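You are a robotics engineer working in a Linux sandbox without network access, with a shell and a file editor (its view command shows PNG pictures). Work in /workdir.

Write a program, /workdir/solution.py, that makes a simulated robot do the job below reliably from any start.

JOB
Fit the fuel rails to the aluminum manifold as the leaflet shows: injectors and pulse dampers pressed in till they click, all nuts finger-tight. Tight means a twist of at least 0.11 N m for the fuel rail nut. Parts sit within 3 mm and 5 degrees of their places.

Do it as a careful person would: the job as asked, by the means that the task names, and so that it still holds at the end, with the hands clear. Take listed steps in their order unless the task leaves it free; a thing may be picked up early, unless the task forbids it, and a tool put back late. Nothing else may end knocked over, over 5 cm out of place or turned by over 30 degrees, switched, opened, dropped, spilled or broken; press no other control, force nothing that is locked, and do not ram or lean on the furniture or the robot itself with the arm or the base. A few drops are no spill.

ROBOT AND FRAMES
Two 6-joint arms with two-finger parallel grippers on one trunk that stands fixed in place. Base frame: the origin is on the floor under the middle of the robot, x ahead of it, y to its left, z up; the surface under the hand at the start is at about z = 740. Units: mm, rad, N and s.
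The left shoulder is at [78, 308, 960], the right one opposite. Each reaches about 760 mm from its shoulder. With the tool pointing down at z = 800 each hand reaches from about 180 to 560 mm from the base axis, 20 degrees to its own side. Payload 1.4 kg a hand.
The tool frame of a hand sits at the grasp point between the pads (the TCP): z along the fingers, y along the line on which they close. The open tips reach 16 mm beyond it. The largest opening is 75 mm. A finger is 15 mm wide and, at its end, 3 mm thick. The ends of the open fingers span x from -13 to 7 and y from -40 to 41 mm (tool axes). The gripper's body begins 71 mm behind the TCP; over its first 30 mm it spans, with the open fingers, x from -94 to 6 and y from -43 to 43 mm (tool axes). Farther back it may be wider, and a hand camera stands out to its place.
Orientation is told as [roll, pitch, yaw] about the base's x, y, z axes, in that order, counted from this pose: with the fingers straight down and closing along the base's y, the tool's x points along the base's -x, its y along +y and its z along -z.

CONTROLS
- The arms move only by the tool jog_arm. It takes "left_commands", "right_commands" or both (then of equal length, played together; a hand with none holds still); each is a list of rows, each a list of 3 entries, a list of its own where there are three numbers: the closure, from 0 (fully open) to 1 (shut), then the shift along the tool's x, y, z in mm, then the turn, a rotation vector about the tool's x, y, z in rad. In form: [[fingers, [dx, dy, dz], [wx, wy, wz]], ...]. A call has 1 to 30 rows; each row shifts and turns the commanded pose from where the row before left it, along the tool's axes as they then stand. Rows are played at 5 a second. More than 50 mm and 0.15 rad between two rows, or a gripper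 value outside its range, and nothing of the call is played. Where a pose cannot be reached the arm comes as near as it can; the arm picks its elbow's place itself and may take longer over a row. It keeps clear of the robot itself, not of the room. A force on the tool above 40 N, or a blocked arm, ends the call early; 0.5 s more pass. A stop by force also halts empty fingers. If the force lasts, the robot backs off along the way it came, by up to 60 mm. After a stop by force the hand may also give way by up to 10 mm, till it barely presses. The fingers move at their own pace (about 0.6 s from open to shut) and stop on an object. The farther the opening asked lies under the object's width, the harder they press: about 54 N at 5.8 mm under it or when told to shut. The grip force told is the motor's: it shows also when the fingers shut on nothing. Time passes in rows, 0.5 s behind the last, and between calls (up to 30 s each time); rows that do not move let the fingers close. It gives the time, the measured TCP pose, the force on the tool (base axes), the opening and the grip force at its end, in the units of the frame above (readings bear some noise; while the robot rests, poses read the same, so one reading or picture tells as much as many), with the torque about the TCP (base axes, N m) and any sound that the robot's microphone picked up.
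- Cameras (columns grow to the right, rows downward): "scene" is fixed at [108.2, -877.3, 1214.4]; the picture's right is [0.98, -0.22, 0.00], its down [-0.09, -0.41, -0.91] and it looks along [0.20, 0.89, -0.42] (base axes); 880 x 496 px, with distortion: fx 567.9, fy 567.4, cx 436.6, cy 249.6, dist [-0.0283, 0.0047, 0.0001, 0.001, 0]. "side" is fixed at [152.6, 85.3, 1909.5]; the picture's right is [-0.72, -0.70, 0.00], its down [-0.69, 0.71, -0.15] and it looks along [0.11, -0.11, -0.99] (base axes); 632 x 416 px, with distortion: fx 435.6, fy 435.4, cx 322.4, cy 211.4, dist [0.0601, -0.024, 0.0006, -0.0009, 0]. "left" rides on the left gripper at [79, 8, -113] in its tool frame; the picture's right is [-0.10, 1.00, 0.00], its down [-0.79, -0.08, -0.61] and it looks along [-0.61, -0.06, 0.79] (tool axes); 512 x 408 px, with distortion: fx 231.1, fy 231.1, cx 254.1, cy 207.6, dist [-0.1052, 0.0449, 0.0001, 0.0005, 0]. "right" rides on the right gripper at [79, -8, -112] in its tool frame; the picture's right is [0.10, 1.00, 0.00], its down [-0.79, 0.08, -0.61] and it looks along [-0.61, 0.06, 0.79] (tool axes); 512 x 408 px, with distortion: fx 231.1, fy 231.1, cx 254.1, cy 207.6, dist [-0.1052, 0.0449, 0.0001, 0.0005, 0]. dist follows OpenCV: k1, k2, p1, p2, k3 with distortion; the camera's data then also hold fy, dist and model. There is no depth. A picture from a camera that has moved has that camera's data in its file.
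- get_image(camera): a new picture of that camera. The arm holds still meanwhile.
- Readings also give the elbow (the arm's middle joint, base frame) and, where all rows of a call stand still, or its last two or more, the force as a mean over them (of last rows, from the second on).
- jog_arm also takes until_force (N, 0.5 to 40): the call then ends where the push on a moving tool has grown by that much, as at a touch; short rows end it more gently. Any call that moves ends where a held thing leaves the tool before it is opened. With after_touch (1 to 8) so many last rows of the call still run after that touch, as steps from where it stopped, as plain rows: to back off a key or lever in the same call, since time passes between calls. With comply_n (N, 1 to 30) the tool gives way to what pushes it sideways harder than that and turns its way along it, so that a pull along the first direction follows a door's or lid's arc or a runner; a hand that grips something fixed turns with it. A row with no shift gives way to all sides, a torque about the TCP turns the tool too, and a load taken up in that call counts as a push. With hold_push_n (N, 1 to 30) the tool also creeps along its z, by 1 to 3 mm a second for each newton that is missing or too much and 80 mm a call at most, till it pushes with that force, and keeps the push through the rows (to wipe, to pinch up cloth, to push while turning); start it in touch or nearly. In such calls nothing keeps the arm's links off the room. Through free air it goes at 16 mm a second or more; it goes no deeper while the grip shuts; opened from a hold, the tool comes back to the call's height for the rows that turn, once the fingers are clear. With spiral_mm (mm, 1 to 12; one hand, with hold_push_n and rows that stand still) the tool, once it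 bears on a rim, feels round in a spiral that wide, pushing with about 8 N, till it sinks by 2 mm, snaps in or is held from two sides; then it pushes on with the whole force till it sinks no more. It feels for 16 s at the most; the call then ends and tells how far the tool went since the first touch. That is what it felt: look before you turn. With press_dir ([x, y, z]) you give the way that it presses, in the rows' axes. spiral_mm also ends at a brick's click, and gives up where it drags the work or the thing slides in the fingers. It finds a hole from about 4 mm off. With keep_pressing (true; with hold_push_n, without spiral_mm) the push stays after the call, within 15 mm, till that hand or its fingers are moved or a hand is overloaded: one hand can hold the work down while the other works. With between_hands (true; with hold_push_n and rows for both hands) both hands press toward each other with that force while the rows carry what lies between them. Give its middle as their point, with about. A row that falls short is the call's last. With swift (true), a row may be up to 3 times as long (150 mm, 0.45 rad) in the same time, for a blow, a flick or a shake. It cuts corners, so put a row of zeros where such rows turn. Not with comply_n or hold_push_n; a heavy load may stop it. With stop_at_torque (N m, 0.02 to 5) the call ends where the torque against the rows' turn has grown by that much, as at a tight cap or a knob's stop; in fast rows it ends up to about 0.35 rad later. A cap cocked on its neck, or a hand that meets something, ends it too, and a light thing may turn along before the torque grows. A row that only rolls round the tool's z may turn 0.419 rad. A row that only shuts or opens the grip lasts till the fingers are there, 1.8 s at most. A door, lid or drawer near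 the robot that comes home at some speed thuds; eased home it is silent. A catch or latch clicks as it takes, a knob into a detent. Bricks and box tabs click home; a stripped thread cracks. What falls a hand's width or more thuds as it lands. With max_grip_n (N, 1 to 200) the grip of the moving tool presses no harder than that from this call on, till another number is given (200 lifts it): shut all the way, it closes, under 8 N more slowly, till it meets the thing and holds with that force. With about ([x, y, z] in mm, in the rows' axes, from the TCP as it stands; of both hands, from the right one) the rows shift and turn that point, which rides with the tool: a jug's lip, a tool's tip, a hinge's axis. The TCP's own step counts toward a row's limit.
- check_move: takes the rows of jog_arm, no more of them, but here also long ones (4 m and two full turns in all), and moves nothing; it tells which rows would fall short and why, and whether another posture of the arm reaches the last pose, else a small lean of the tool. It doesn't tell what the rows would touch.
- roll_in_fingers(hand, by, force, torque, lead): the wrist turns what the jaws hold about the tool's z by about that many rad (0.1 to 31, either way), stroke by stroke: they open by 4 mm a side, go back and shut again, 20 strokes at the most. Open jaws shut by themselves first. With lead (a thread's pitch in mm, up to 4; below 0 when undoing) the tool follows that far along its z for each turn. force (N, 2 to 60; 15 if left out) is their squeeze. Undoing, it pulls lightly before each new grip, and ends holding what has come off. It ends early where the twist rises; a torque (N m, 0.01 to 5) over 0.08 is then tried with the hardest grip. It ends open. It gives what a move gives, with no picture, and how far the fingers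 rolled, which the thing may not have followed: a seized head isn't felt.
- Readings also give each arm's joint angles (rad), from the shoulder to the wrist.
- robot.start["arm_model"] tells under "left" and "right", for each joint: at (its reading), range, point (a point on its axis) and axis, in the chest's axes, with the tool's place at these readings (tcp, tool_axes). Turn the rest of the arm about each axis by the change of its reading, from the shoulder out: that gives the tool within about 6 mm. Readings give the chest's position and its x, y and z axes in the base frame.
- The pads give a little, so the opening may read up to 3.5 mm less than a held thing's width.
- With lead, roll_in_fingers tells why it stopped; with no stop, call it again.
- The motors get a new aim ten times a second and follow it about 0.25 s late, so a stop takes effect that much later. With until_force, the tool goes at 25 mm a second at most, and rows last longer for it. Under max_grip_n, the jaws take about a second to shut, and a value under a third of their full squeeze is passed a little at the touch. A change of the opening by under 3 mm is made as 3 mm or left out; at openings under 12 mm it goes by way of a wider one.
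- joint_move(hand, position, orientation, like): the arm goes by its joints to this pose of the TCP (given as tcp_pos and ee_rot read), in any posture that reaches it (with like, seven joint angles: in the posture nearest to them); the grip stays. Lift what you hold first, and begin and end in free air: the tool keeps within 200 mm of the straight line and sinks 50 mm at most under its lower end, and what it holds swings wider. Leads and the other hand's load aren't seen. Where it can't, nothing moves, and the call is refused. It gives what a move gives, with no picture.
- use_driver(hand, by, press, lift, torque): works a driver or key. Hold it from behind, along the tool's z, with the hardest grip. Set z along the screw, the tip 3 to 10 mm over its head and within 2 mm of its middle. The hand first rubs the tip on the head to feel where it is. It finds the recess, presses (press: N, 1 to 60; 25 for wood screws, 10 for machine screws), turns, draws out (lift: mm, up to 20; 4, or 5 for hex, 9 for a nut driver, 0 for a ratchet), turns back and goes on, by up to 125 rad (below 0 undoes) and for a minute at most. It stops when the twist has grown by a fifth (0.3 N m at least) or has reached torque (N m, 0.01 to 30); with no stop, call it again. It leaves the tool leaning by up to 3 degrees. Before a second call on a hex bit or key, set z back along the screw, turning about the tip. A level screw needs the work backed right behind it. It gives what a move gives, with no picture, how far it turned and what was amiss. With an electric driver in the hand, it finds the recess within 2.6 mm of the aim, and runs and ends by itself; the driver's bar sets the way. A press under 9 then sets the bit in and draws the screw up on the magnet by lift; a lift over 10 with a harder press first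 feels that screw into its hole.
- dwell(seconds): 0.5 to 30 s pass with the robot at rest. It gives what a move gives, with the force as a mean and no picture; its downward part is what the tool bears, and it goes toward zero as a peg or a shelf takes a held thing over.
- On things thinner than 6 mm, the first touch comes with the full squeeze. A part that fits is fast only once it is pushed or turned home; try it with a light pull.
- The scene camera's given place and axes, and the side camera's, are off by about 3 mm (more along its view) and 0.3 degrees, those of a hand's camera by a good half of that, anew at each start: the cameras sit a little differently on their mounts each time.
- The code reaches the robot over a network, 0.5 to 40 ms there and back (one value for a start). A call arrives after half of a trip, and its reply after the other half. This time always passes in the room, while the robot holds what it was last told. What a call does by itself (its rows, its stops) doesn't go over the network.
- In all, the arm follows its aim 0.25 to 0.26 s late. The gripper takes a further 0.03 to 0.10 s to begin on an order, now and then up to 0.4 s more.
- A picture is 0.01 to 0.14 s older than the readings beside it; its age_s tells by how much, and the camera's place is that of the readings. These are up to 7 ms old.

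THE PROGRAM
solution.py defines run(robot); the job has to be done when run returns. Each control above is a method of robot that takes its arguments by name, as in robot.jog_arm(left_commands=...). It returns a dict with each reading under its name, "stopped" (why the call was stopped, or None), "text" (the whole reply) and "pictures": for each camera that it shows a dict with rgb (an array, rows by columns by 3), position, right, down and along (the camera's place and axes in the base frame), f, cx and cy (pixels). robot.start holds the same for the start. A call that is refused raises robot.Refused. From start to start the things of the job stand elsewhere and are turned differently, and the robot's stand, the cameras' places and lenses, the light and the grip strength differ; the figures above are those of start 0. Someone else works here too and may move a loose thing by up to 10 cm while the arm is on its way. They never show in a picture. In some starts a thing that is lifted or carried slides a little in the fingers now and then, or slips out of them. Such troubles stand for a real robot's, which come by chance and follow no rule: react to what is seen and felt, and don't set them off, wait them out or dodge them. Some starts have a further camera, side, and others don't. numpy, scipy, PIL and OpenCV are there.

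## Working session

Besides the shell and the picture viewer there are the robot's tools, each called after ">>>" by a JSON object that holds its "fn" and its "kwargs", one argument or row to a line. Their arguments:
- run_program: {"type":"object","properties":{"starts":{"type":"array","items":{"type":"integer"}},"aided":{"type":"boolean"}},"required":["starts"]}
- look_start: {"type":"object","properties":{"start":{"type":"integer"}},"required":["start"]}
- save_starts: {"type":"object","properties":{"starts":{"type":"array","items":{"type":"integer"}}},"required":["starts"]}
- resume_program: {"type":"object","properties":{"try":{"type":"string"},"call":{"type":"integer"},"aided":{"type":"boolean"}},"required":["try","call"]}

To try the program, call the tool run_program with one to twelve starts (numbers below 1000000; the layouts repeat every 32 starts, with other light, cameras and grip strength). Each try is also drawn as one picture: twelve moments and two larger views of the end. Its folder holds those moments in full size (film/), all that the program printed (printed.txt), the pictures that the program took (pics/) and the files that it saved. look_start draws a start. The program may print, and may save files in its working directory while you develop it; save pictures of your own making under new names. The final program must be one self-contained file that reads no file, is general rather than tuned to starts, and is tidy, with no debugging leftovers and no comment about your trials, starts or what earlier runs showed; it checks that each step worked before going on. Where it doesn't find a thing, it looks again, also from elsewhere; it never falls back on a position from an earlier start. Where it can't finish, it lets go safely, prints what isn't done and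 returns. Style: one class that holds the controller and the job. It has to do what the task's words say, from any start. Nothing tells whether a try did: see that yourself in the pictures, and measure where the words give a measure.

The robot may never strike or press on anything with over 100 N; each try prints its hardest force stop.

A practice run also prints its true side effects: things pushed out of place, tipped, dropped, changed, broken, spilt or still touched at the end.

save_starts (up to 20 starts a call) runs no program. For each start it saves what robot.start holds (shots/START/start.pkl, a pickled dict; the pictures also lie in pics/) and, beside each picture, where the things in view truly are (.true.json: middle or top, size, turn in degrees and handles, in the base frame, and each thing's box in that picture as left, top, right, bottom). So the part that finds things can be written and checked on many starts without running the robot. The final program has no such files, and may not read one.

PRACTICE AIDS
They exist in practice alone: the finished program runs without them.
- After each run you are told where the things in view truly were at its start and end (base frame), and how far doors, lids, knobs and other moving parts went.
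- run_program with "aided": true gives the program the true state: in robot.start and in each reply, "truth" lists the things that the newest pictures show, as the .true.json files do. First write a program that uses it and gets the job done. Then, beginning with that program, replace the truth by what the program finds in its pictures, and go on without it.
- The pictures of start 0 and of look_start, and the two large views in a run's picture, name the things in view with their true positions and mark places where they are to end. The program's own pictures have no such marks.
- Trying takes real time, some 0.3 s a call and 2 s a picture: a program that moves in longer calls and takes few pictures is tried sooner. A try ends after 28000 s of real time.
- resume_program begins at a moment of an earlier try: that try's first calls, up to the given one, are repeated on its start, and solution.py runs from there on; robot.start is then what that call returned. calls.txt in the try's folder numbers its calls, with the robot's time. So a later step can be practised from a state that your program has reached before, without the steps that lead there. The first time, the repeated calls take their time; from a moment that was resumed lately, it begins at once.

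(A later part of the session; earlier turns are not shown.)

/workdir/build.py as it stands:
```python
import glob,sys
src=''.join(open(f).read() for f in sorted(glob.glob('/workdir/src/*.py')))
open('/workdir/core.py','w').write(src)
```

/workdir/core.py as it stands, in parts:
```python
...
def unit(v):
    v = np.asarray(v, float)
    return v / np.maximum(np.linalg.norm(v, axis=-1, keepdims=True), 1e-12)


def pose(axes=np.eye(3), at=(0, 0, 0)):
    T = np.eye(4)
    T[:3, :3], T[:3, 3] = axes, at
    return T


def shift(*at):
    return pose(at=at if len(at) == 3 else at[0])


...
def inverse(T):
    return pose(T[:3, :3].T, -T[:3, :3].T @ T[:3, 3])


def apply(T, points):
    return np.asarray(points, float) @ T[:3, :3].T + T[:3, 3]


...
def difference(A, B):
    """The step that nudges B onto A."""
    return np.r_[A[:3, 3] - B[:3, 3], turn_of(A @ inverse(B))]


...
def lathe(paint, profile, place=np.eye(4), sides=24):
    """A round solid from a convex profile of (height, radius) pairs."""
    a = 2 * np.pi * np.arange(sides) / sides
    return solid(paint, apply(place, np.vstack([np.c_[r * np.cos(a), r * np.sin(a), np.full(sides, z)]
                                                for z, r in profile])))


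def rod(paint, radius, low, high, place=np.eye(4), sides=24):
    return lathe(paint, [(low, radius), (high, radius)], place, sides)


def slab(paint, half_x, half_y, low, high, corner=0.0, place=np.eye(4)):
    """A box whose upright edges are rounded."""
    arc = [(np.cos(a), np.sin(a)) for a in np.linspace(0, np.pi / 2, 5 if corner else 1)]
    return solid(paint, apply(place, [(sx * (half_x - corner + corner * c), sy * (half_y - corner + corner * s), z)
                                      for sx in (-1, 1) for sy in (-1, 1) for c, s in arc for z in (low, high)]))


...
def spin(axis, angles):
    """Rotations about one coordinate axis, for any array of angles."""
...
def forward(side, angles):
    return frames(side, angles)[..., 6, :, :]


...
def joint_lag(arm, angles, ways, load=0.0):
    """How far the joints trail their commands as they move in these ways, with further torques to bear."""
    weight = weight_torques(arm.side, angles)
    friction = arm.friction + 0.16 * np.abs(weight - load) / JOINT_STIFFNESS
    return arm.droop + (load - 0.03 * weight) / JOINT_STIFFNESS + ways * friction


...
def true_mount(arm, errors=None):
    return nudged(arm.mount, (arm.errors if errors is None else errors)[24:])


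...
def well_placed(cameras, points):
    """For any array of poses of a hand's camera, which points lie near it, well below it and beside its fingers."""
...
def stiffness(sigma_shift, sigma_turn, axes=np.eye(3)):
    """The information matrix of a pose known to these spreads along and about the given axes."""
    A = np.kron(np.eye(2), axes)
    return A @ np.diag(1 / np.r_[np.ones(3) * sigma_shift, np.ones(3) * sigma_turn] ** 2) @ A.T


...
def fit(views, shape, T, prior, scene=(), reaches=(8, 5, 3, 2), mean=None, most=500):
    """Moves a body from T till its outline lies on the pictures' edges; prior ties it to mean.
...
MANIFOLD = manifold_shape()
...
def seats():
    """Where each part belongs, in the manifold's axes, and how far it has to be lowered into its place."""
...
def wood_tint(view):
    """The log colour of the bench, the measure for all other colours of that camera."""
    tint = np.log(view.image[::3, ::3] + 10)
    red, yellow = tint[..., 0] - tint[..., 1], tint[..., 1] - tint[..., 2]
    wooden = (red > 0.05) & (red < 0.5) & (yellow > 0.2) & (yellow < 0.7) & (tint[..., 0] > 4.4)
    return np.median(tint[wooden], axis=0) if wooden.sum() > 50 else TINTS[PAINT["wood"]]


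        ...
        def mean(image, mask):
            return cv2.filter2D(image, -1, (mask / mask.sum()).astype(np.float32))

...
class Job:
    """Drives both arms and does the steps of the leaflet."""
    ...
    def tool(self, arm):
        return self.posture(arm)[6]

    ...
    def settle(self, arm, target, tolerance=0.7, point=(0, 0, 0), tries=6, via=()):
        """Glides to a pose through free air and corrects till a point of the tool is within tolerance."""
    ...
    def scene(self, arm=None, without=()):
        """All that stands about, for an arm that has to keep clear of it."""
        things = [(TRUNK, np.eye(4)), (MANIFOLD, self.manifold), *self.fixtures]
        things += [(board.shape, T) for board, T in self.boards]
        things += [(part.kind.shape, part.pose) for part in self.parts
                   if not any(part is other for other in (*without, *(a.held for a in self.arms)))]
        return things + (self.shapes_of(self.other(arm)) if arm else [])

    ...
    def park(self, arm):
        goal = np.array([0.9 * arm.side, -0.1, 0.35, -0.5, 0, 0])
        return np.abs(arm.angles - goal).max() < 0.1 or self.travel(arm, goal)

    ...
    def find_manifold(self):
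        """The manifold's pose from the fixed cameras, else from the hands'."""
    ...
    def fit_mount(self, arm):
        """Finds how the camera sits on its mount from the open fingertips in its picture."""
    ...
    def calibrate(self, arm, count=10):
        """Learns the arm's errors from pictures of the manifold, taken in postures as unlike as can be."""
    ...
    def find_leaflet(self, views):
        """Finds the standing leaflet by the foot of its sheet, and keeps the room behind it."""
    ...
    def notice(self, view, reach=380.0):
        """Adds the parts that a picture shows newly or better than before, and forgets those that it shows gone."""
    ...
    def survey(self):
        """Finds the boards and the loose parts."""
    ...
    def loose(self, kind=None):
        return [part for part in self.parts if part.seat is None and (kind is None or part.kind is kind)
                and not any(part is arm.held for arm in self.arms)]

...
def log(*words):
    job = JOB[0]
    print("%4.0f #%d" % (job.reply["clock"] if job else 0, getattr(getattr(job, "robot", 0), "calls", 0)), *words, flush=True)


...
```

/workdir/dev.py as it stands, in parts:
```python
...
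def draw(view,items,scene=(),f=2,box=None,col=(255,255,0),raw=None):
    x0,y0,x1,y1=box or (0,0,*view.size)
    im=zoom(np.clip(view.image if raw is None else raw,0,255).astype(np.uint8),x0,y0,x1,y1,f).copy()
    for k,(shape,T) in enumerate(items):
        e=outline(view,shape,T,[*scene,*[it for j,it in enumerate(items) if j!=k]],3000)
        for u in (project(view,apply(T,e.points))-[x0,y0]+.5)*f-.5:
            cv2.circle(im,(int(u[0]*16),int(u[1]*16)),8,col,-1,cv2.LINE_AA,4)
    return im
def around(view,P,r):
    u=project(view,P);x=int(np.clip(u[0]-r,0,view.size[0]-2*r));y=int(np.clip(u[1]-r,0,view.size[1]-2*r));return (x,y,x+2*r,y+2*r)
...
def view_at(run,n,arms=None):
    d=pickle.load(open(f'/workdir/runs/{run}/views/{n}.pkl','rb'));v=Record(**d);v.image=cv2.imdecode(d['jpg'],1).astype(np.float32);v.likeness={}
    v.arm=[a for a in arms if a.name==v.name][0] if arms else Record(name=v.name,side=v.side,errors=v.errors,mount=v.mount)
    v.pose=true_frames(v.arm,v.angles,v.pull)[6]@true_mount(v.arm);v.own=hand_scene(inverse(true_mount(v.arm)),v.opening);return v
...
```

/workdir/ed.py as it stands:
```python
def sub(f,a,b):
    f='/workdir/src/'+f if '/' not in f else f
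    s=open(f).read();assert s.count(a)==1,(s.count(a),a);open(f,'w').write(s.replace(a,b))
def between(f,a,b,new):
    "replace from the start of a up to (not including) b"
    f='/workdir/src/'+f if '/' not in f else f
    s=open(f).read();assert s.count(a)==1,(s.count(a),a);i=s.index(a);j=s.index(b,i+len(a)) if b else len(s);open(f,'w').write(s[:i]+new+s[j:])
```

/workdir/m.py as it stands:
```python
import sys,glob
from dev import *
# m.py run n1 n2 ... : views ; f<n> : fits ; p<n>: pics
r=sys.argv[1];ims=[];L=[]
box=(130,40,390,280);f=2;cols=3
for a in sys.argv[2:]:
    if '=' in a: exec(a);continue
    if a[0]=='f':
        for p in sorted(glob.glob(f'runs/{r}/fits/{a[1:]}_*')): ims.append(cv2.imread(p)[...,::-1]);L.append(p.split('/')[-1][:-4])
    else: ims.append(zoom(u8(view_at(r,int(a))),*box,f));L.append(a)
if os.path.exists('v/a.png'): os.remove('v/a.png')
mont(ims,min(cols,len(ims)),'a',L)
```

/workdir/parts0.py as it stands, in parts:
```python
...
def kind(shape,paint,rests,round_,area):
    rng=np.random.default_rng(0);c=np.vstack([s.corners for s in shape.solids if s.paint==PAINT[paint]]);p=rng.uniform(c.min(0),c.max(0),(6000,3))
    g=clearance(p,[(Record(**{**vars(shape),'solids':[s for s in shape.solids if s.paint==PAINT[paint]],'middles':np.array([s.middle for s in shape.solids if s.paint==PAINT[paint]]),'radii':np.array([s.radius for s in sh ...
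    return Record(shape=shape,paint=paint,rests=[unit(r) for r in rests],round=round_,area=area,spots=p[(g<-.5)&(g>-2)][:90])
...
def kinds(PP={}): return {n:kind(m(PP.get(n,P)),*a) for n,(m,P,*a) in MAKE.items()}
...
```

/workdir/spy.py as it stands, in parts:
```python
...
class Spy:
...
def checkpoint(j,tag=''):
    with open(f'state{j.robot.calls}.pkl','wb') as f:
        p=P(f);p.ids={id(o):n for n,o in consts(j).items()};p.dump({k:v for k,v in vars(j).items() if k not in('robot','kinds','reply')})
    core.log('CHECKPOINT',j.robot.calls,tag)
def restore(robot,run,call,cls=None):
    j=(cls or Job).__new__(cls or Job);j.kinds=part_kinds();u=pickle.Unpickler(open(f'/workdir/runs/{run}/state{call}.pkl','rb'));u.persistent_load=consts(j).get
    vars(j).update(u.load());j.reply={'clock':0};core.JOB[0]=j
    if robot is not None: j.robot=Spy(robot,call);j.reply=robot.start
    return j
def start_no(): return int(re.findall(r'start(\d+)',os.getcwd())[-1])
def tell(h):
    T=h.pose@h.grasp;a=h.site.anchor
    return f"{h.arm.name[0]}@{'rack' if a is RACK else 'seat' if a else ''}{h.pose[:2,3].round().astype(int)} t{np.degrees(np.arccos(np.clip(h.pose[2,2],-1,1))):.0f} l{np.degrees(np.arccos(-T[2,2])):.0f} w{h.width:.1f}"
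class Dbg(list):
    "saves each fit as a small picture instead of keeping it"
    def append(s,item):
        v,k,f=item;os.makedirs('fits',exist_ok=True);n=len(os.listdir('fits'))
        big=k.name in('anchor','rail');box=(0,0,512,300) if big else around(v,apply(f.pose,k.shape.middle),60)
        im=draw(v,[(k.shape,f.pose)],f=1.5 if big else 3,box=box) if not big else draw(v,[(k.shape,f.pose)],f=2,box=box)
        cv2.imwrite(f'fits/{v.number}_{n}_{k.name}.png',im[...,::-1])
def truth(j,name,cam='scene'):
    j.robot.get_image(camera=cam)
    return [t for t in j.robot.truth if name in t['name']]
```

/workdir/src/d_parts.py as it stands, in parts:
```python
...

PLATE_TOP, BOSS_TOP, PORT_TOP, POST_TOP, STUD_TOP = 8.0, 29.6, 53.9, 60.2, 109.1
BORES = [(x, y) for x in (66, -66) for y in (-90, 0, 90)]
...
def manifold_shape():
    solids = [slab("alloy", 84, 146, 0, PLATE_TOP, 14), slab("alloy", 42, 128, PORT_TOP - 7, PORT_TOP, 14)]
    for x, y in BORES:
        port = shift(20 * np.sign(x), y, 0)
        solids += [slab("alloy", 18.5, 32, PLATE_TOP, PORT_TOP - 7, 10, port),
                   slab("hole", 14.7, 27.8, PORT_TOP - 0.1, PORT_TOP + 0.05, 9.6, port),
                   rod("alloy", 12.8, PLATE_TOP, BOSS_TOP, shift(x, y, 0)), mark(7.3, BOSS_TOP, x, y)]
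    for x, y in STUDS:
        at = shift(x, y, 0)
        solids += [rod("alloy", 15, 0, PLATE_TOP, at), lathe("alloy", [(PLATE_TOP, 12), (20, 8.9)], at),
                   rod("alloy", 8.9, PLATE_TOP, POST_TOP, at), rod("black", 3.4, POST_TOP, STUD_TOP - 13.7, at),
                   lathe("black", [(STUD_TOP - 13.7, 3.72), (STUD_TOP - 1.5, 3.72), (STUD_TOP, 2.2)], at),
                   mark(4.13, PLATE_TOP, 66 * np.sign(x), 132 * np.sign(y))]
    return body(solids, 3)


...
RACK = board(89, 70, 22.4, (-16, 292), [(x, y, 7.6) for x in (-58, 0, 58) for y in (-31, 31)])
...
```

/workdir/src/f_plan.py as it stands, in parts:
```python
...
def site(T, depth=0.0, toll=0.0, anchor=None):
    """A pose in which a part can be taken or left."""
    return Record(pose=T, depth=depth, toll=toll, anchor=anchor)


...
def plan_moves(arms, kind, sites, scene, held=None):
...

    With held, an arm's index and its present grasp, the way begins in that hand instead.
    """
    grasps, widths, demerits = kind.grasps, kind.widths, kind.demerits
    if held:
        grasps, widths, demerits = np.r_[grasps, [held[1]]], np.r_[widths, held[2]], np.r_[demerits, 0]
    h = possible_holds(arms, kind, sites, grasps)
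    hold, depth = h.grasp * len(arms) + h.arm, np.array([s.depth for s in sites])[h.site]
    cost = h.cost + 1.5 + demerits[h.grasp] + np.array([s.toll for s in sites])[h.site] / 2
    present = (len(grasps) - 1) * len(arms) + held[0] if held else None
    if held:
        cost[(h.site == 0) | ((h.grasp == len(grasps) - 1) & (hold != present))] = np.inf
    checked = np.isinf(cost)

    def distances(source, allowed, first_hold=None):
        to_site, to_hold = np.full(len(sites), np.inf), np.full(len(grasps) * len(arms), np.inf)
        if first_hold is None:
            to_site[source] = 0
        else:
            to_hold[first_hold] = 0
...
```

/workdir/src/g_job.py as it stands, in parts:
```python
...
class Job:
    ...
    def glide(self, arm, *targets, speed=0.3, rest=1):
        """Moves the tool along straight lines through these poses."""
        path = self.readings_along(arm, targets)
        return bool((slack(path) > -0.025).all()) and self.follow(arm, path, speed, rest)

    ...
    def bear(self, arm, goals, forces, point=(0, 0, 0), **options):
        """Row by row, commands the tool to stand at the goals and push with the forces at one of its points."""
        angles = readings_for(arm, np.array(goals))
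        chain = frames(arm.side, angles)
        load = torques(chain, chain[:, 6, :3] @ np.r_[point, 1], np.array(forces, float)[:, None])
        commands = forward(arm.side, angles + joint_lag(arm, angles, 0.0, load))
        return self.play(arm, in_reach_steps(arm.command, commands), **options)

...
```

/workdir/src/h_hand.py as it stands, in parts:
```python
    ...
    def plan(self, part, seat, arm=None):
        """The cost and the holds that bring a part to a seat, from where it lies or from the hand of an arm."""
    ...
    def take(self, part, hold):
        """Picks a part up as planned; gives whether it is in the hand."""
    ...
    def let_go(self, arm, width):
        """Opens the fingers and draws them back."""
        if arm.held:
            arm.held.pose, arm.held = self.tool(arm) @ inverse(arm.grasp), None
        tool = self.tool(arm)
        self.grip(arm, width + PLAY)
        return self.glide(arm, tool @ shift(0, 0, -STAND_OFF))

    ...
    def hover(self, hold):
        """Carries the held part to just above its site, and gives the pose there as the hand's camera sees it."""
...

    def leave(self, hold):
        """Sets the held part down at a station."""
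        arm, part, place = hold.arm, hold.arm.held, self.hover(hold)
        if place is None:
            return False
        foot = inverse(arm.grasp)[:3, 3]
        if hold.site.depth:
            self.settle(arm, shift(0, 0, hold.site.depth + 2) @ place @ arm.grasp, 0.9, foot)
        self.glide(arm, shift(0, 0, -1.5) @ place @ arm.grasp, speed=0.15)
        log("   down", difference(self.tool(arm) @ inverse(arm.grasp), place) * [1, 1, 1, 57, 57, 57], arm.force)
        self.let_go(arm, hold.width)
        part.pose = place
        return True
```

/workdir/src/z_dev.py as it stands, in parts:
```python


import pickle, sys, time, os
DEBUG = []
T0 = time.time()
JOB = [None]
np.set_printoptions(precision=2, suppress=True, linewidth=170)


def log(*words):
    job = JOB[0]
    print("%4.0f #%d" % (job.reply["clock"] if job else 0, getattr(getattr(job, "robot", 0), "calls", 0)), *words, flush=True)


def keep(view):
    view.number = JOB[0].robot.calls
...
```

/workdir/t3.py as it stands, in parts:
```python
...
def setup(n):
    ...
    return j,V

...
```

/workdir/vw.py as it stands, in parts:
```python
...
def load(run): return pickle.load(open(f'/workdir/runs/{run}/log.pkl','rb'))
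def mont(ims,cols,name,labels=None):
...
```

View /workdir/v/a.png

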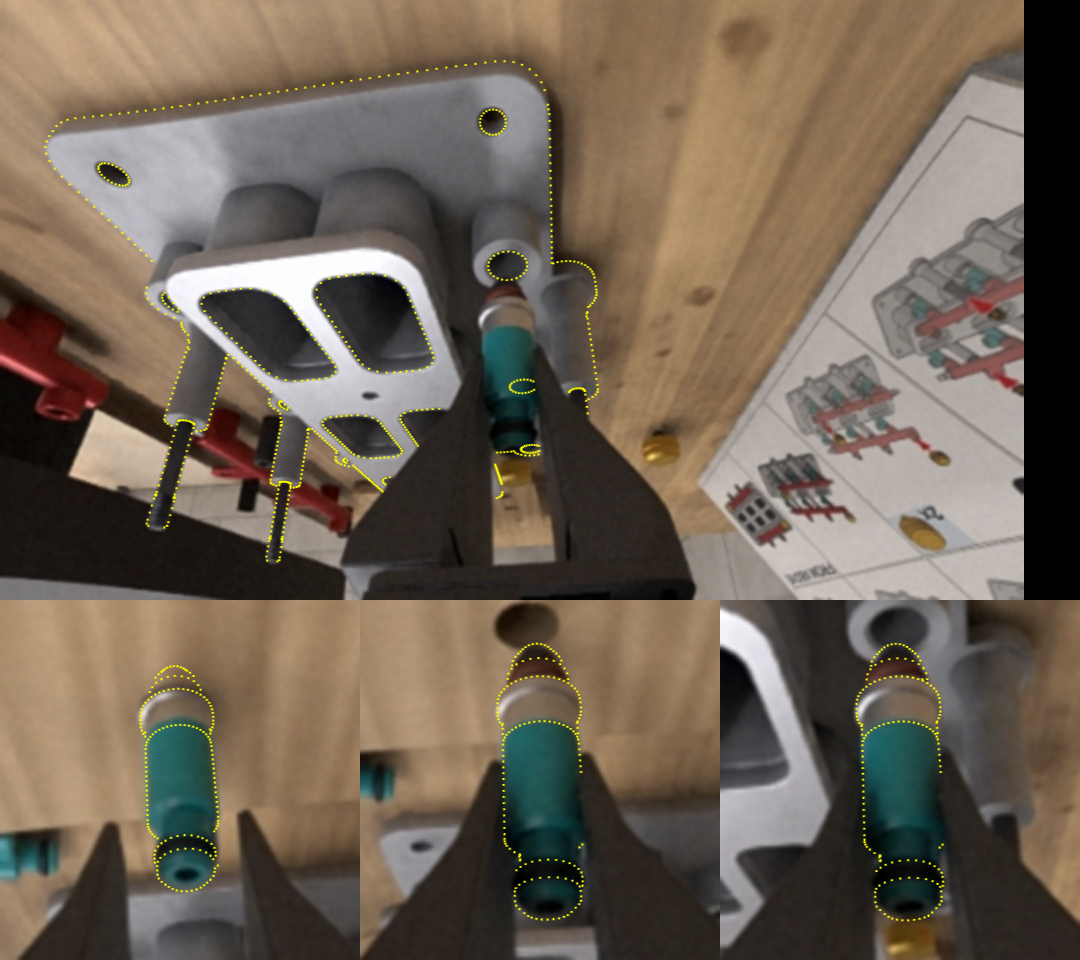

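```bash
cd /workdir; export OMP_NUM_THREADS=1; cat > t6.py <<'E'
from spy import *
r='014_start0';j=restore(None,r,114);a=j.arms[0];k=a.held.kind;s=j.seats['injector'][2]
D=lambda A,B:difference(A,B)*[1,1,1,57,57,57]
for n in (112,114,125,129):
    v=view_at(r,n,j.arms);tool=v.pose@inverse(true_mount(a))
    T=tool@inverse(a.grasp) if n<129 else j.manifold@shift(0,0,3)@s.place
    m=fit([v],MANIFOLD,j.manifold,stiffness(20,.1),[(k.shape,T)],(20,14,8,5,3,2,2),most=1500)
    if n==129: T=m.pose@shift(0,0,3)@s.place
    f=fit([v],k.shape,T,stiffness(5,.1),[(MANIFOLD,m.pose)],(8,5,3,2,2,2),most=600)
    print(n,round(m.score,2),D(m.pose,j.manifold),round(f.score,2),D(f.pose,m.pose@s.place),np.sqrt(np.diag(np.linalg.inv(f.seen+stiffness(5,.1))))*[1,1,1,57,57,57], unit(f.pose[:3,3]-v.pose[:3,3]))
    print('     tool',D(tool@inverse(a.grasp),m.pose@s.place))
E
python t6.py
```

```text
112 0.67 [ 0.94 -1.81  0.45 -0.41  0.08 -0.05] 0.56 [-0.93  5.06 26.46  0.58  0.38  1.02] [0.41 0.88 1.04 1.48 0.55 3.95] [-0.05 -0.74 -0.67]
     tool [-0.92  4.61 26.33  0.35  0.33  0.75]
114 0.65 [ 1.23 -1.36 -0.32 -0.22  0.03 -0.06] 0.54 [-0.04  0.86 18.03 -0.79 -0.08  0.48] [0.43 1.02 1.23 1.57 0.57 4.26] [-0.06 -0.74 -0.67]
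     tool [-0.31  0.16 17.09  0.11  0.15 -0.06]
125 0.65 [-8.18  1.37 -9.88  0.45  1.73 -0.19] 0.49 [ 0.39  4.43  2.48  3.4  -0.52  0.5 ] [0.51 1.09 1.28 2.11 0.7  3.66] [-0.08 -0.72 -0.69]
     tool [0.06 2.53 2.66 0.57 0.1  0.19]
129 0.67 [ 0.53 -0.69  1.16 -0.23  0.15 -0.14] 0.55 [-0.23 -2.27 -0.05  1.58 -0.15 -0.34] [0.58 1.46 1.66 1.77 0.79 5.35] [-0.06 -0.69 -0.72]
     tool [ 2.74 13.31 30.6   0.29 -0.31  0.03]
```

```bash
cd /workdir; export OMP_NUM_THREADS=1; cat > t6.py <<'E'
from spy import *
r='014_start0';j=restore(None,r,114);a=j.arms[0];k=a.held.kind;s=j.seats['injector'][2];ims=[]
for n in (114,125,129):
    v=view_at(r,n,j.arms);tool=v.pose@inverse(true_mount(a))
    T=tool@inverse(a.grasp) if n<129 else j.manifold@shift(0,0,3)@s.place
    m=fit([v],MANIFOLD,j.manifold,stiffness(20,.1),[(k.shape,T)],(20,14,8,5,3,2,2),most=1500)
    if n>114: T=m.pose@shift(0,0,2.8)@s.place
    box=around(v,apply(T,(0,0,25)),55)
    ims.append(draw(v,[(k.shape,T),(MANIFOLD,m.pose)],f=5,box=box,raw=v.image*1.3))
os.remove('v/a.png');mont(ims,3,'a')
E
python t6.py
```

```text
(no output)
```

View /workdir/v/a.png

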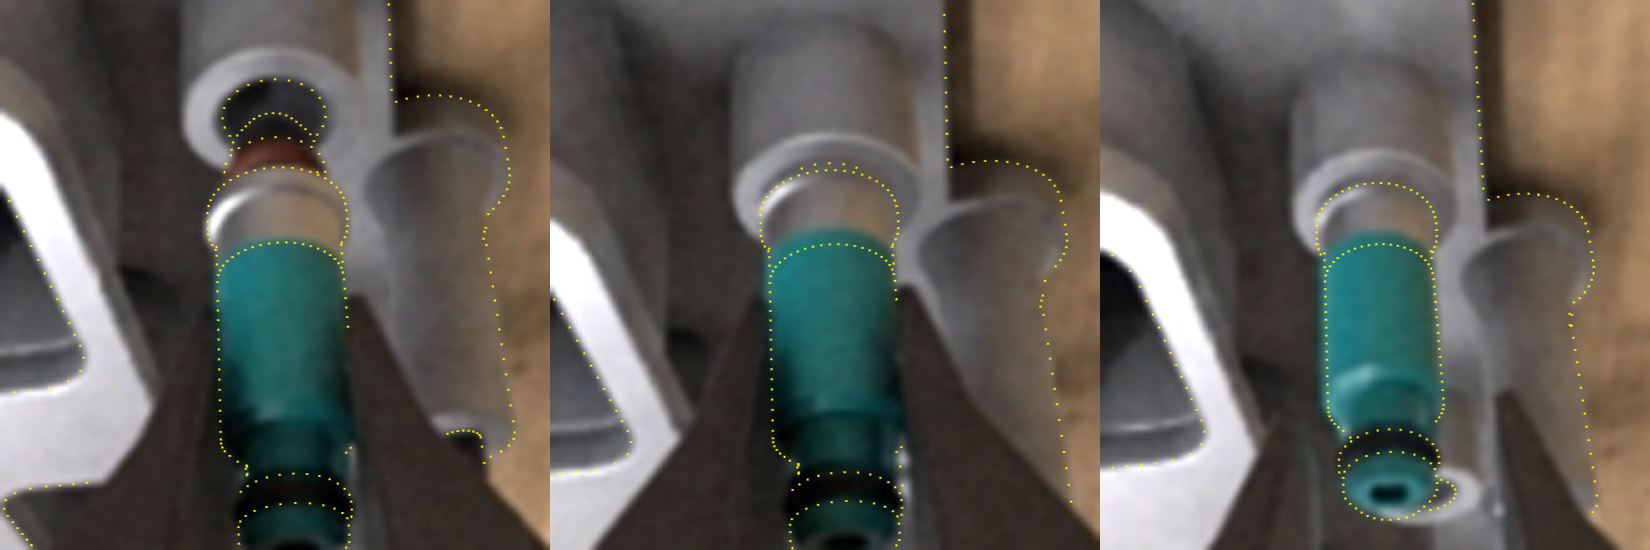

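```bash
cd /workdir; python - <<'E'
import json,glob
seen={}
for f in glob.glob('shots/*/pics/*.true.json'):
    d=json.load(open(f));L=d if isinstance(d,list) else [x for v in d.values() if isinstance(v,list) for x in v if isinstance(x,dict)]
    for t in L:
        key=(t['name'],tuple(t.get('size',())),tuple(t.get('foot_top_z',())),t.get('tilt'))
        seen[key]=seen.get(key,0)+1
for k,v in sorted(seen.items()): print(k,v)
E
```

```text
('fuel injector', (30.0, 19.0, 64.0), (737.0, 760.0), 92) 760
('fuel injector', (30.0, 19.0, 64.0), (748.0, 812.0), 0) 8
('fuel rail', (261.0, 45.0, 42.0), (740.0, 782.0), 0) 256
('fuel rail nut', (16.0, 16.0, 11.0), (736.0, 759.0), 95) 4
('fuel rail nut', (16.0, 16.0, 11.0), (736.0, 759.0), 99) 4
('fuel rail nut', (16.0, 16.0, 11.0), (736.0, 759.0), 102) 4
('fuel rail nut', (16.0, 16.0, 11.0), (739.0, 756.0), 99) 8
('fuel rail nut', (16.0, 16.0, 11.0), (740.0, 751.0), 0) 248
('fuel rail nut', (16.0, 16.0, 11.0), (740.0, 751.0), 180) 12
('fuel rail nut', (16.0, 16.0, 11.0), (740.0, 756.0), 93) 4
('fuel rail nut', (16.0, 16.0, 11.0), (756.0, 767.0), 0) 224
('pulse damper', (31.0, 31.0, 27.0), (740.0, 767.0), 0) 4
('rail spacer', (15.0, 15.0, 37.0), (737.0, 758.0), 90) 4
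('rail spacer', (15.0, 15.0, 37.0), (740.0, 777.0), 0) 500
('rail spacer', (15.0, 15.0, 37.0), (742.0, 779.0), 0) 4
('rail spacer', (15.0, 15.0, 37.0), (748.0, 785.0), 0) 4
```

```bash
cd /workdir; export OMP_NUM_THREADS=1; cat > t6.py <<'E'
from t3 import *
for n in (0,3,8,13,22,31):
    j,V=setup(n);out=[]
    for v in V: j.notice(v)
    for b,T in j.boards:
        W=sorted(V,key=lambda v:-well_placed(v.pose,apply(T,b.shape.corners)).sum())[:5]
        f=fit(W,b.shape,T,stiffness([5,5,10],[1e-3,1e-3,.05]),reaches=(5,4,3,2,2));out.append(f'board {f.pose[2,3]-740:.1f} ({f.score:.2f})')
    for p in j.loose(j.kinds['rail']):
        W=[v for v in V if well_placed(v.pose,apply(p.pose,p.kind.spots)).mean()>.6]
        z=[fit([v],p.kind.shape,p.pose,stiffness([5,5,10],[.01,.01,.05]),j.scene(without=[p]),reaches=(5,4,3,2,2)).pose[2,3]-740 for v in W]
        out.append(f'rail {np.array(z)}')
    print(n,*out)
E
python t6.py
```

```text
0 board -2.0 (0.35) board -1.8 (0.18) rail [] rail []
   0 #0 gone spacer [227.65 412.   747.67]
   0 #0 gone spacer [ 205.52 -352.18  747.59]
3 board -2.2 (0.54) board -1.4 (0.23) rail [-1.19] rail []
8 board -3.1 (0.20) board -2.1 (0.18) rail [] rail [-1.24]
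13 board -1.7 (0.42) board -2.5 (0.26) rail [-0.68] rail [-2.06]
22 board -1.8 (0.37) board -0.4 (0.36) rail [-1.88 -1.8 ] rail []
31 board -2.2 (0.53) board -2.4 (0.31) rail [0.22] rail []
```

```bash
cd /workdir; export OMP_NUM_THREADS=1; python - <<'E'
from ed import *
sub('g_job.py','''        commands = forward(arm.side, angles + joint_lag(arm, angles, 0.0, load))
''','''        commands = forward(arm.side, angles + arm.errors[12:18] * load + joint_lag(arm, angles, 0.0, load))
''')
E
cat > exp.py <<'E'
from spy import *
def run(robot):
    j=restore(robot,'014_start0',114);core.DEBUG=Dbg();place=pickle.load(open('/workdir/runs/014_start0/place.pkl','rb'))
    try:
        a=j.arms[0];foot=inverse(a.grasp)[:3,3];place=shift(0,2.3,2.8)@place
        def rep(t):
            tr=[(x['centre'],x['yaw'],x['tilt']) for x in truth(j,'injector',a.name) if x['centre'][2]>770]
            log(t,difference(j.tool(a)@inverse(a.grasp),place)*[1,1,1,57,57,57],a.force,a.moment,a.opening,tr)
        j.glide(a,shift(0,0,10)@place@a.grasp,shift(0,0,3)@place@a.grasp,speed=.15);rep('in')
        for f in (3,6,9,12,15,18,21):
            j.bear(a,[place@a.grasp]*2,[-f*Z]*2,foot);rep(f'F{f}')
        for w in (0,5,10,20,10,0):
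            j.bear(a,[place@spin(2,np.radians(w))@a.grasp]*3,[-3*Z]*3,foot);rep(f'W{w}')
        for f in (3,6,9,12,15,18,21,24):
            j.bear(a,[place@a.grasp]*2,[f*Z]*2,foot);rep(f'U{f}')
            if j.tool(a)[2,3]>(place@a.grasp)[2,3]+20: break
    except Exception: traceback.print_exc()
E
python build.py
```

```text
(no output)
```

>>> {"fn": "resume_program", "kwargs": {
  "try": "014_start0",
  "call": 114,
  "aided": true
}}

```text
start 0: the program ran to its end; ended at 276 s after 44 calls; force stops 0; side effects: fr injector is still touched; picture: runs/015_start0/film.png
truly, at the start (base frame, mm): rail spacer middle [225.0, -273.0, 758.0], turned 24.0 degrees; rail spacer middle [182.0, -139.0, 758.0], turned -68.0 degrees; rail spacer middle [273.0, -24.0, 758.0], turned 93.0 degrees; rail spacer middle [511.0, -248.0, 758.0], turned 125.0 degrees; fuel rail middle [210.0, 196.0, 761.0], turned -94.0 degrees; fuel rail middle [230.0, -103.0, 761.0], turned -90.0 degrees; fuel injector middle [480.0, 485.0, 749.0], turned -16.0 degrees; fuel injector middle [571.0, 298.0, 749.0], turned 160.0 degrees; fuel injector middle [303.0, 241.0, 749.0], turned 75.0 degrees; fuel injector middle [385.0, 305.0, 780.0], turned -90.0 degrees; fuel injector middle [278.0, 370.0, 749.0], turned -32.0 degrees; fuel injector middle [370.0, 472.0, 749.0], turned -8.0 degrees; fuel rail nut middle [280.0, -394.0, 745.0], turned -89.0 degrees; fuel rail nut middle [319.0, -246.0, 761.0], turned -76.0 degrees; fuel rail nut middle [314.0, -395.0, 745.0], turned -66.0 degrees; fuel rail nut middle [337.0, -125.0, 745.0], turned -96.0 degrees
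truly, at the end (base frame, mm): rail spacer middle [225.0, -273.0, 758.0], turned 24.0 degrees; rail spacer middle [182.0, -139.0, 758.0], turned -68.0 degrees; rail spacer middle [273.0, -24.0, 758.0], turned 93.0 degrees; rail spacer middle [511.0, -248.0, 758.0], turned 125.0 degrees; fuel rail middle [210.0, 196.0, 761.0], turned -94.0 degrees; fuel rail middle [230.0, -103.0, 761.0], turned -90.0 degrees; fuel injector middle [480.0, 485.0, 749.0], turned -16.0 degrees; fuel injector middle [303.0, 241.0, 749.0], turned 75.0 degrees; fuel injector middle [474.0, 126.0, 797.0], turned -97.0 degrees; fuel injector middle [278.0, 370.0, 749.0], turned -32.0 degrees; fuel injector middle [370.0, 472.0, 749.0], turned -8.0 degrees; fuel rail nut middle [280.0, -394.0, 745.0], turned -89.0 degrees; fuel rail nut middle [319.0, -246.0, 761.0], turned -76.0 degrees; fuel rail nut middle [314.0, -395.0, 745.0], turned -66.0 degrees; fuel rail nut middle [337.0, -125.0, 745.0], turned -96.0 degrees; pulse damper middle [447.0, -131.0, 754.0], turned 36.0 degrees
```

```bash
cd /workdir; cat runs/015_start0/out.txt | cut -c1-250
```

```text
 254 #116 in [-0.64  0.85  1.34  0.63 -0.08 -0.29] [0.  0.1 2.6] [-0.01  0.09 -0.01] 15.8 [([465.0, 135.0, 792.0], -94.0, 1)]
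 255 #118 F3 [-0.33  1.64  1.3   0.75 -0.08 -0.27] [0.  0.5 2.1] [0.05 0.01 0.  ] 15.8 [([465.0, 135.0, 792.0], -94.0, 1)]
 256 #120 F6 [-1.93  0.7   0.34  0.6   0.15 -0.35] [-1.1 -0.3  4.5] [ 0.04  0.06 -0.02] 15.8 [([465.0, 135.0, 792.0], -94.0, 1)]
 257 #122 F9 [-1.77  1.21 -0.64  0.84  0.14 -0.27] [ 2.1 -0.8  8.3] [ 0.06  0.11 -0.02] 15.8 [([465.0, 135.0, 791.0], -94.0, 1)]
 258 #124 F12 [-2.46  1.37 -1.58  0.95  0.24 -0.34] [-0.5  0.2 10.3] [ 0.02  0.12 -0.06] 15.8 [([465.0, 135.0, 791.0], -94.0, 1)]
 259 #126 F15 [-3.21  1.88 -2.58  1.07  0.43 -0.4 ] [-1.3 -0.6 13.5] [0.03 0.17 0.02] 15.8 [([465.0, 135.0, 791.0], -94.0, 1)]
 260 #128 F18 [-3.48  2.51 -3.73  1.13  0.58 -0.24] [ 0.1  0.6 15.3] [-0.01  0.15 -0.08] 15.8 [([465.0, 135.0, 791.0], -94.0, 1)]
 260 #129 jog_arm None >> heard: snap
 261 #130 F21 [-4.4   1.37 -5.13  1.15  0.67 -0.26] [ 0.2  0.6 19.3] [ 0.09  0.27 -0.07] 15.8 [([466.0, 134.0, 790.0], -94.0, 0)]
 262 #132 W0 [-1.04  0.11 -0.08  0.9  -0.07 -0.25] [0.  0.  3.4] [ 0.03 -0.12  0.05] 15.8 [([466.0, 134.0, 790.0], -94.0, 0)]
 263 #134 W5 [ 0.    0.1   0.18  0.48 -0.32  2.33] [4.7 0.2 3.8] [ 0.12  0.15 -0.46] 15.8 [([466.0, 134.0, 790.0], -94.0, 0)]
 264 #136 W10 [ 0.12  1.24  0.1   0.27 -0.61  5.03] [5.  1.6 5.3] [ 0.    0.05 -1.01] 16.1 [([466.0, 134.0, 790.0], -94.0, 0)]
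 266 #138 W20 [-1.79  2.29 -0.15  0.37 -0.25 14.84] [3.9 1.7 4.7] [-0.01 -0.12 -0.94] 17.4 [([466.0, 134.0, 790.0], -94.0, 0)]
 267 #140 W10 [-1.18  4.29 -0.38  1.15 -0.96  9.52] [-5.9  1.9  1.3] [-0.03  0.07 -0.21] 16.4 [([466.0, 134.0, 790.0], -94.0, 0)]
 268 #142 W0 [-1.07  3.85 -0.13  1.28 -0.2   2.69] [-5.8 -0.5  1. ] [0.05 0.21 0.43] 15.8 [([466.0, 134.0, 790.0], -94.0, 0)]
 269 #144 U3 [-1.08  2.31  0.4   1.19 -0.28  2.26] [-6.   0.8 -4.2] [0.04 0.05 0.39] 15.8 [([466.0, 134.0, 790.0], -94.0, 0)]
 270 #146 U6 [-0.68  2.7   1.27  1.12 -0.26  2.17] [-6.4  0.5 -7.8] [ 0.   -0.07  0.42] 15.8 [([466.0, 134.0, 790.0], -94.0, 0)]
 271 #148 U9 [ 0.94  2.71  2.1   0.92 -0.53  1.9 ] [ -7.6   1.6 -12. ] [ 0.1  -0.12  0.43] 15.8 [([466.0, 134.0, 790.0], -94.0, 0)]
 272 #150 U12 [ 1.46  1.34  3.33  0.91 -0.76  1.52] [ -4.9   0.2 -12.4] [ 0.15 -0.14  0.35] 15.8 [([466.0, 134.0, 790.0], -94.0, 0)]
 273 #152 U15 [ 3.53  1.02  4.54  0.57 -1.07  1.15] [ -5.   -0.3 -13.4] [ 0.33 -0.19  0.31] 15.8 [([467.0, 133.0, 791.0], -95.0, 0)]
 274 #154 U18 [ 6.82 -1.44  7.21 -0.05 -1.78  0.17] [ -4.7  -0.2 -16.5] [ 0.38 -0.29  0.2 ] 15.8 [([470.0, 131.0, 793.0], -96.0, 1)]
 275 #156 U21 [ 9.84 -4.69 10.15 -0.66 -2.49 -0.59] [ -3.8   0.5 -17.1] [ 0.4  -0.45  0.08] 15.8 [([472.0, 128.0, 795.0], -96.0, 2)]
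 276 #158 U24 [12.89 -7.67 12.95 -1.33 -3.1  -1.38] [ -1.3   0.4 -17.8] [ 0.37 -0.4   0.03] 15.8 [([474.0, 126.0, 797.0], -97.0, 3)]
```

```bash
cd /workdir; export OMP_NUM_THREADS=1
python - <<'E'
from ed import *
sub('d_parts.py','PLATE_TOP, BOSS_TOP, PORT_TOP, POST_TOP, STUD_TOP = 8.0, 29.6, 53.9, 60.2, 109.1','PLATE_FOOT, PLATE_TOP, BOSS_TOP, PORT_TOP, POST_TOP, STUD_TOP = 2.5, 10.5, 32.1, 56.4, 62.7, 111.6')
sub('d_parts.py','slab("alloy", 84, 146, 0, PLATE_TOP, 14)','slab("alloy", 84, 146, PLATE_FOOT, PLATE_TOP, 14)')
sub('d_parts.py','rod("alloy", 15, 0, PLATE_TOP, at), lathe("alloy", [(PLATE_TOP, 12), (20, 8.9)], at)','rod("alloy", 15, PLATE_FOOT, PLATE_TOP, at), lathe("alloy", [(PLATE_TOP, 12), (22.5, 8.9)], at)')
sub('f_plan.py','''    cost = h.cost + 1.5 + demerits[h.grasp] + np.array([s.toll for s in sites])[h.site] / 2
''','''    cost = h.cost + 1.5 + demerits[h.grasp] + np.array([s.toll for s in sites])[h.site] / 2
    if kind.name == "injector":
        cost += 6.0 * (h.site == 1) * (widths[h.grasp] < 26)
''')
between('h_hand.py','    def leave(self, hold):',None,'''    def height(self, arm, place):
        """How far the held part stands above a place."""
        return (self.tool(arm) @ inverse(arm.grasp))[2, 3] - place[2, 3]

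    def lower(self, hold, place):
        """Feels the held part into the mouth of its site and lets it down; gives whether it went in."""
        arm, depth = hold.arm, hold.site.depth
        foot = inverse(arm.grasp)[:3, 3]
        ahead = unit((place[:3, 3] - (place @ arm.grasp @ arm.mount)[:3, 3]) * [1, 1, 0])
        for along, across in ((0, 0), (1.7, 0), (-1.7, 0), (0, 1.5), (0, -1.5), (3.2, 0), (-3.2, 0)) if depth else ():
            aim = shift(along * ahead + across * np.cross(Z, ahead)) @ place @ arm.grasp
            self.settle(arm, shift(0, 0, depth + 3) @ aim, 0.7, foot)
            self.glide(arm, shift(0, 0, depth - 8) @ aim, speed=0.1)
            log("   feel", along, across, difference(self.tool(arm) @ inverse(arm.grasp), shift(0, 0, depth) @ place) * [1, 1, 1, 57, 57, 57], arm.force)
            if self.height(arm, place) < depth - 4.5:
                break
            self.glide(arm, shift(0, 0, 9) @ self.tool(arm))
        else:
            if depth:
                return False
        here = self.tool(arm) if depth else place @ arm.grasp
        self.glide(arm, shift(0, 0, (place @ arm.grasp)[2, 3] - here[2, 3] - 1.5) @ here, speed=0.15)
        log("   down", difference(self.tool(arm) @ inverse(arm.grasp), place) * [1, 1, 1, 57, 57, 57], arm.force)
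        return True

    def press(self, arm, point, most):
        """Pushes down at a point of the tool, harder and harder; gives whether something clicked."""
        here, clicked = self.tool(arm), False
        for low in np.arange(0, most, 8.0):
            self.bear(arm, [here] * 4, np.outer(low + np.array([3, 6, 8, 8]), -Z), point)
            clicked = "snap" in self.reply["text"] or "click" in self.reply["text"]
            log("   press", low + 8, difference(self.tool(arm), here) * [1, 1, 1, 57, 57, 57], arm.force)
            if clicked or self.reply["stopped"]:
                break
        self.bear(arm, [here] * 4, np.outer([0.6 * low, 0.3 * low, 1, 1], -Z), point)
        return clicked

    def leave(self, hold):
        """Sets the held part down at a station."""
        arm, part, place = hold.arm, hold.arm.held, self.hover(hold)
        if place is None or not self.lower(hold, place):
            return False
        self.let_go(arm, hold.width)
        part.pose = place
        return True

    def install(self, hold):
        """Puts the held part into its seat."""
        arm, part, seat, place = hold.arm, hold.arm.held, hold.site.anchor, self.hover(hold)
        if place is None or not self.lower(hold, place):
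            return False
        foot = inverse(arm.grasp)[:3, 3]
        done = self.press(arm, foot, 32 if part.kind.name in ("injector", "damper") else 16)
        self.let_go(arm, hold.width)
        part.pose, part.seat, seat.part = self.manifold @ seat.place, seat, part
        return True

    def fit_all(self, kind):
        """Fills all seats of a kind."""
        for _ in range(30):
            seat = next((seat for seat in self.seats[kind.name] if seat.part is None), None)
            if seat is None:
                return True
            arm = next((arm for arm in self.arms if arm.held), None)
            if arm:
                cost, holds = self.plan(arm.held, seat, arm)
                log("PLAN", round(cost, 1), " | ".join(map(tell, holds)))
                log("DONE", (self.install if len(holds) == 1 else self.leave)(holds[0]))
                HOOK[0](self, arm)
            else:
                plans = [(self.plan(part, seat), part) for part in self.loose(kind)]
                (cost, holds), part = min(plans, key=lambda item: item[0][0])
                log("PLAN", np.array([c for (c, _), _ in plans]), " | ".join(map(tell, holds)))
                log("TAKEN", self.take(part, holds[0]))
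        return False
''')
sub('z_dev.py','JOB = [None]\n','''JOB = [None]
HOOK = [lambda *a: 0]


def tell(h):
    T=h.pose@h.grasp;a=h.site.anchor
    return f"{h.arm.name[0]}@{'rack' if a is RACK else 'seat' if a else ''}{h.pose[:2,3].round().astype(int)} t{np.degrees(np.arccos(np.clip(h.pose[2,2],-1,1))):.0f} l{np.degrees(np.arccos(-T[2,2])):.0f} w{h.width:.1f}"
''')
between('/workdir/spy.py','def tell(h):','class Dbg','')
E
cat > exp.py <<'E'
from spy import *
def hook(j,a):
    log('TRUTH',[(x['centre'],x['yaw'],x['tilt']) for x in truth(j,'injector') if x['centre'][2]>770]);checkpoint(j)
def run(robot):
    j=Job(Spy(robot));core.JOB[0]=j;core.DEBUG=Record(append=lambda x:0);core.HOOK[0]=hook
    try:
        V=j.find_manifold()
        for v in V: v.wood=wood_tint(v)
        for a in j.arms: j.fit_mount(a);j.park(a)
        for a in j.arms: V+=j.calibrate(a)[::2];j.park(a)
        j.find_leaflet(V);del V
        log('SWEEP')
        j.survey();core.DEBUG=Dbg()
        checkpoint(j);log(time.process_time())
        for p in j.parts: log(p.kind.name,p.pose[:3,3],round(np.degrees(np.arccos(np.clip(p.pose[2,2],-1,1)))),round(p.merit,2))
        j.fit_all(j.kinds['injector'])
    except Exception: traceback.print_exc()
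E
python build.py; python -c "import core"
```

```text
(no output)
```

>>> {"fn": "run_program", "kwargs": {
  "starts": [0,3],
  "aided": true
}}

```text
start 0: the program ran to its end; ended at 545 s after 324 calls; force stops 0; side effects: fr injector is still touched; picture: runs/016_start0/film.png
truly, at the start (base frame, mm): rail spacer middle [225.0, -273.0, 758.0], turned 24.0 degrees; rail spacer middle [182.0, -139.0, 758.0], turned -68.0 degrees; rail spacer middle [273.0, -24.0, 758.0], turned 93.0 degrees; rail spacer middle [511.0, -248.0, 758.0], turned 125.0 degrees; fuel rail middle [210.0, 196.0, 761.0], turned -94.0 degrees; fuel rail middle [230.0, -103.0, 761.0], turned -90.0 degrees; fuel injector middle [480.0, 485.0, 749.0], turned -16.0 degrees; fuel injector middle [571.0, 298.0, 749.0], turned 160.0 degrees; fuel injector middle [303.0, 241.0, 749.0], turned 75.0 degrees; fuel injector middle [385.0, 305.0, 780.0], turned -90.0 degrees; fuel injector middle [278.0, 370.0, 749.0], turned -32.0 degrees; fuel injector middle [370.0, 472.0, 749.0], turned -8.0 degrees; fuel rail nut middle [280.0, -394.0, 745.0], turned -89.0 degrees; fuel rail nut middle [319.0, -246.0, 761.0], turned -76.0 degrees; fuel rail nut middle [314.0, -395.0, 745.0], turned -66.0 degrees; fuel rail nut middle [337.0, -125.0, 745.0], turned -96.0 degrees
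truly, at the end (base frame, mm): rail spacer middle [225.0, -273.0, 758.0], turned 24.0 degrees; rail spacer middle [182.0, -139.0, 758.0], turned -68.0 degrees; rail spacer middle [273.0, -24.0, 758.0], turned 93.0 degrees; rail spacer middle [511.0, -248.0, 758.0], turned 125.0 degrees; fuel rail middle [210.0, 196.0, 761.0], turned -94.0 degrees; fuel rail middle [230.0, -103.0, 761.0], turned -90.0 degrees; fuel injector middle [466.0, 134.0, 790.0], turned -89.0 degrees; fuel injector middle [390.0, 376.0, 804.0], turned 33.0 degrees; fuel injector middle [334.0, -46.0, 790.0], turned -88.0 degrees; fuel injector middle [466.0, -46.0, 790.0], turned -87.0 degrees; fuel injector middle [278.0, 370.0, 749.0], turned -32.0 degrees; fuel injector middle [466.0, 44.0, 790.0], turned -89.0 degrees; fuel rail nut middle [280.0, -394.0, 745.0], turned -89.0 degrees; fuel rail nut middle [319.0, -246.0, 761.0], turned -76.0 degrees; fuel rail nut middle [314.0, -395.0, 745.0], turned -66.0 degrees; fuel rail nut middle [337.0, -125.0, 745.0], turned -96.0 degrees

start 3: the program ran to its end; ended at 523 s after 275 calls; force stops 0; side effects: none; picture: runs/016_start3/film.png
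truly, at the start (base frame, mm): rail spacer middle [439.0, -451.0, 758.0], turned 118.0 degrees; rail spacer middle [571.0, -319.0, 758.0], turned 93.0 degrees; rail spacer middle [508.0, -299.0, 758.0], turned 141.0 degrees; rail spacer middle [250.0, -318.0, 758.0], turned 7.0 degrees; fuel rail middle [204.0, 352.0, 761.0], turned -92.0 degrees; fuel rail middle [226.0, -128.0, 761.0], turned -80.0 degrees; fuel injector middle [283.0, 380.0, 749.0], turned -129.0 degrees; fuel injector middle [491.0, 394.0, 749.0], turned -140.0 degrees; fuel injector middle [595.0, 253.0, 749.0], turned -170.0 degrees; fuel injector middle [592.0, 47.0, 749.0], turned 33.0 degrees; fuel injector middle [384.0, 397.0, 749.0], turned -123.0 degrees; fuel injector middle [224.0, 130.0, 749.0], turned -49.0 degrees; fuel rail nut middle [405.0, -414.0, 747.0], turned -89.0 degrees; fuel rail nut middle [333.0, -274.0, 761.0], turned -77.0 degrees; fuel rail nut middle [524.0, -415.0, 745.0], turned 171.0 degrees; fuel rail nut middle [475.0, -449.0, 745.0], turned 30.0 degrees
truly, at the end (base frame, mm): rail spacer middle [439.0, -451.0, 758.0], turned 118.0 degrees; rail spacer middle [571.0, -319.0, 758.0], turned 93.0 degrees; rail spacer middle [508.0, -299.0, 758.0], turned 141.0 degrees; rail spacer middle [250.0, -318.0, 758.0], turned 7.0 degrees; fuel rail middle [204.0, 352.0, 761.0], turned -92.0 degrees; fuel rail middle [226.0, -128.0, 761.0], turned -80.0 degrees; fuel injector middle [466.0, -6.0, 790.0], turned -89.0 degrees; fuel injector middle [466.0, 84.0, 790.0], turned -89.0 degrees; fuel injector middle [334.0, -96.0, 790.0], turned -89.0 degrees; fuel injector middle [592.0, 47.0, 749.0], turned 33.0 degrees; fuel injector middle [466.0, -96.0, 790.0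], turned -87.0 degrees; fuel injector middle [224.0, 130.0, 749.0], turned -49.0 degrees; fuel rail nut middle [405.0, -414.0, 747.0], turned -89.0 degrees; fuel rail nut middle [333.0, -274.0, 761.0], turned -77.0 degrees; fuel rail nut middle [524.0, -415.0, 745.0], turned 171.0 degrees; fuel rail nut middle [475.0, -449.0, 745.0], turned 30.0 degrees
```

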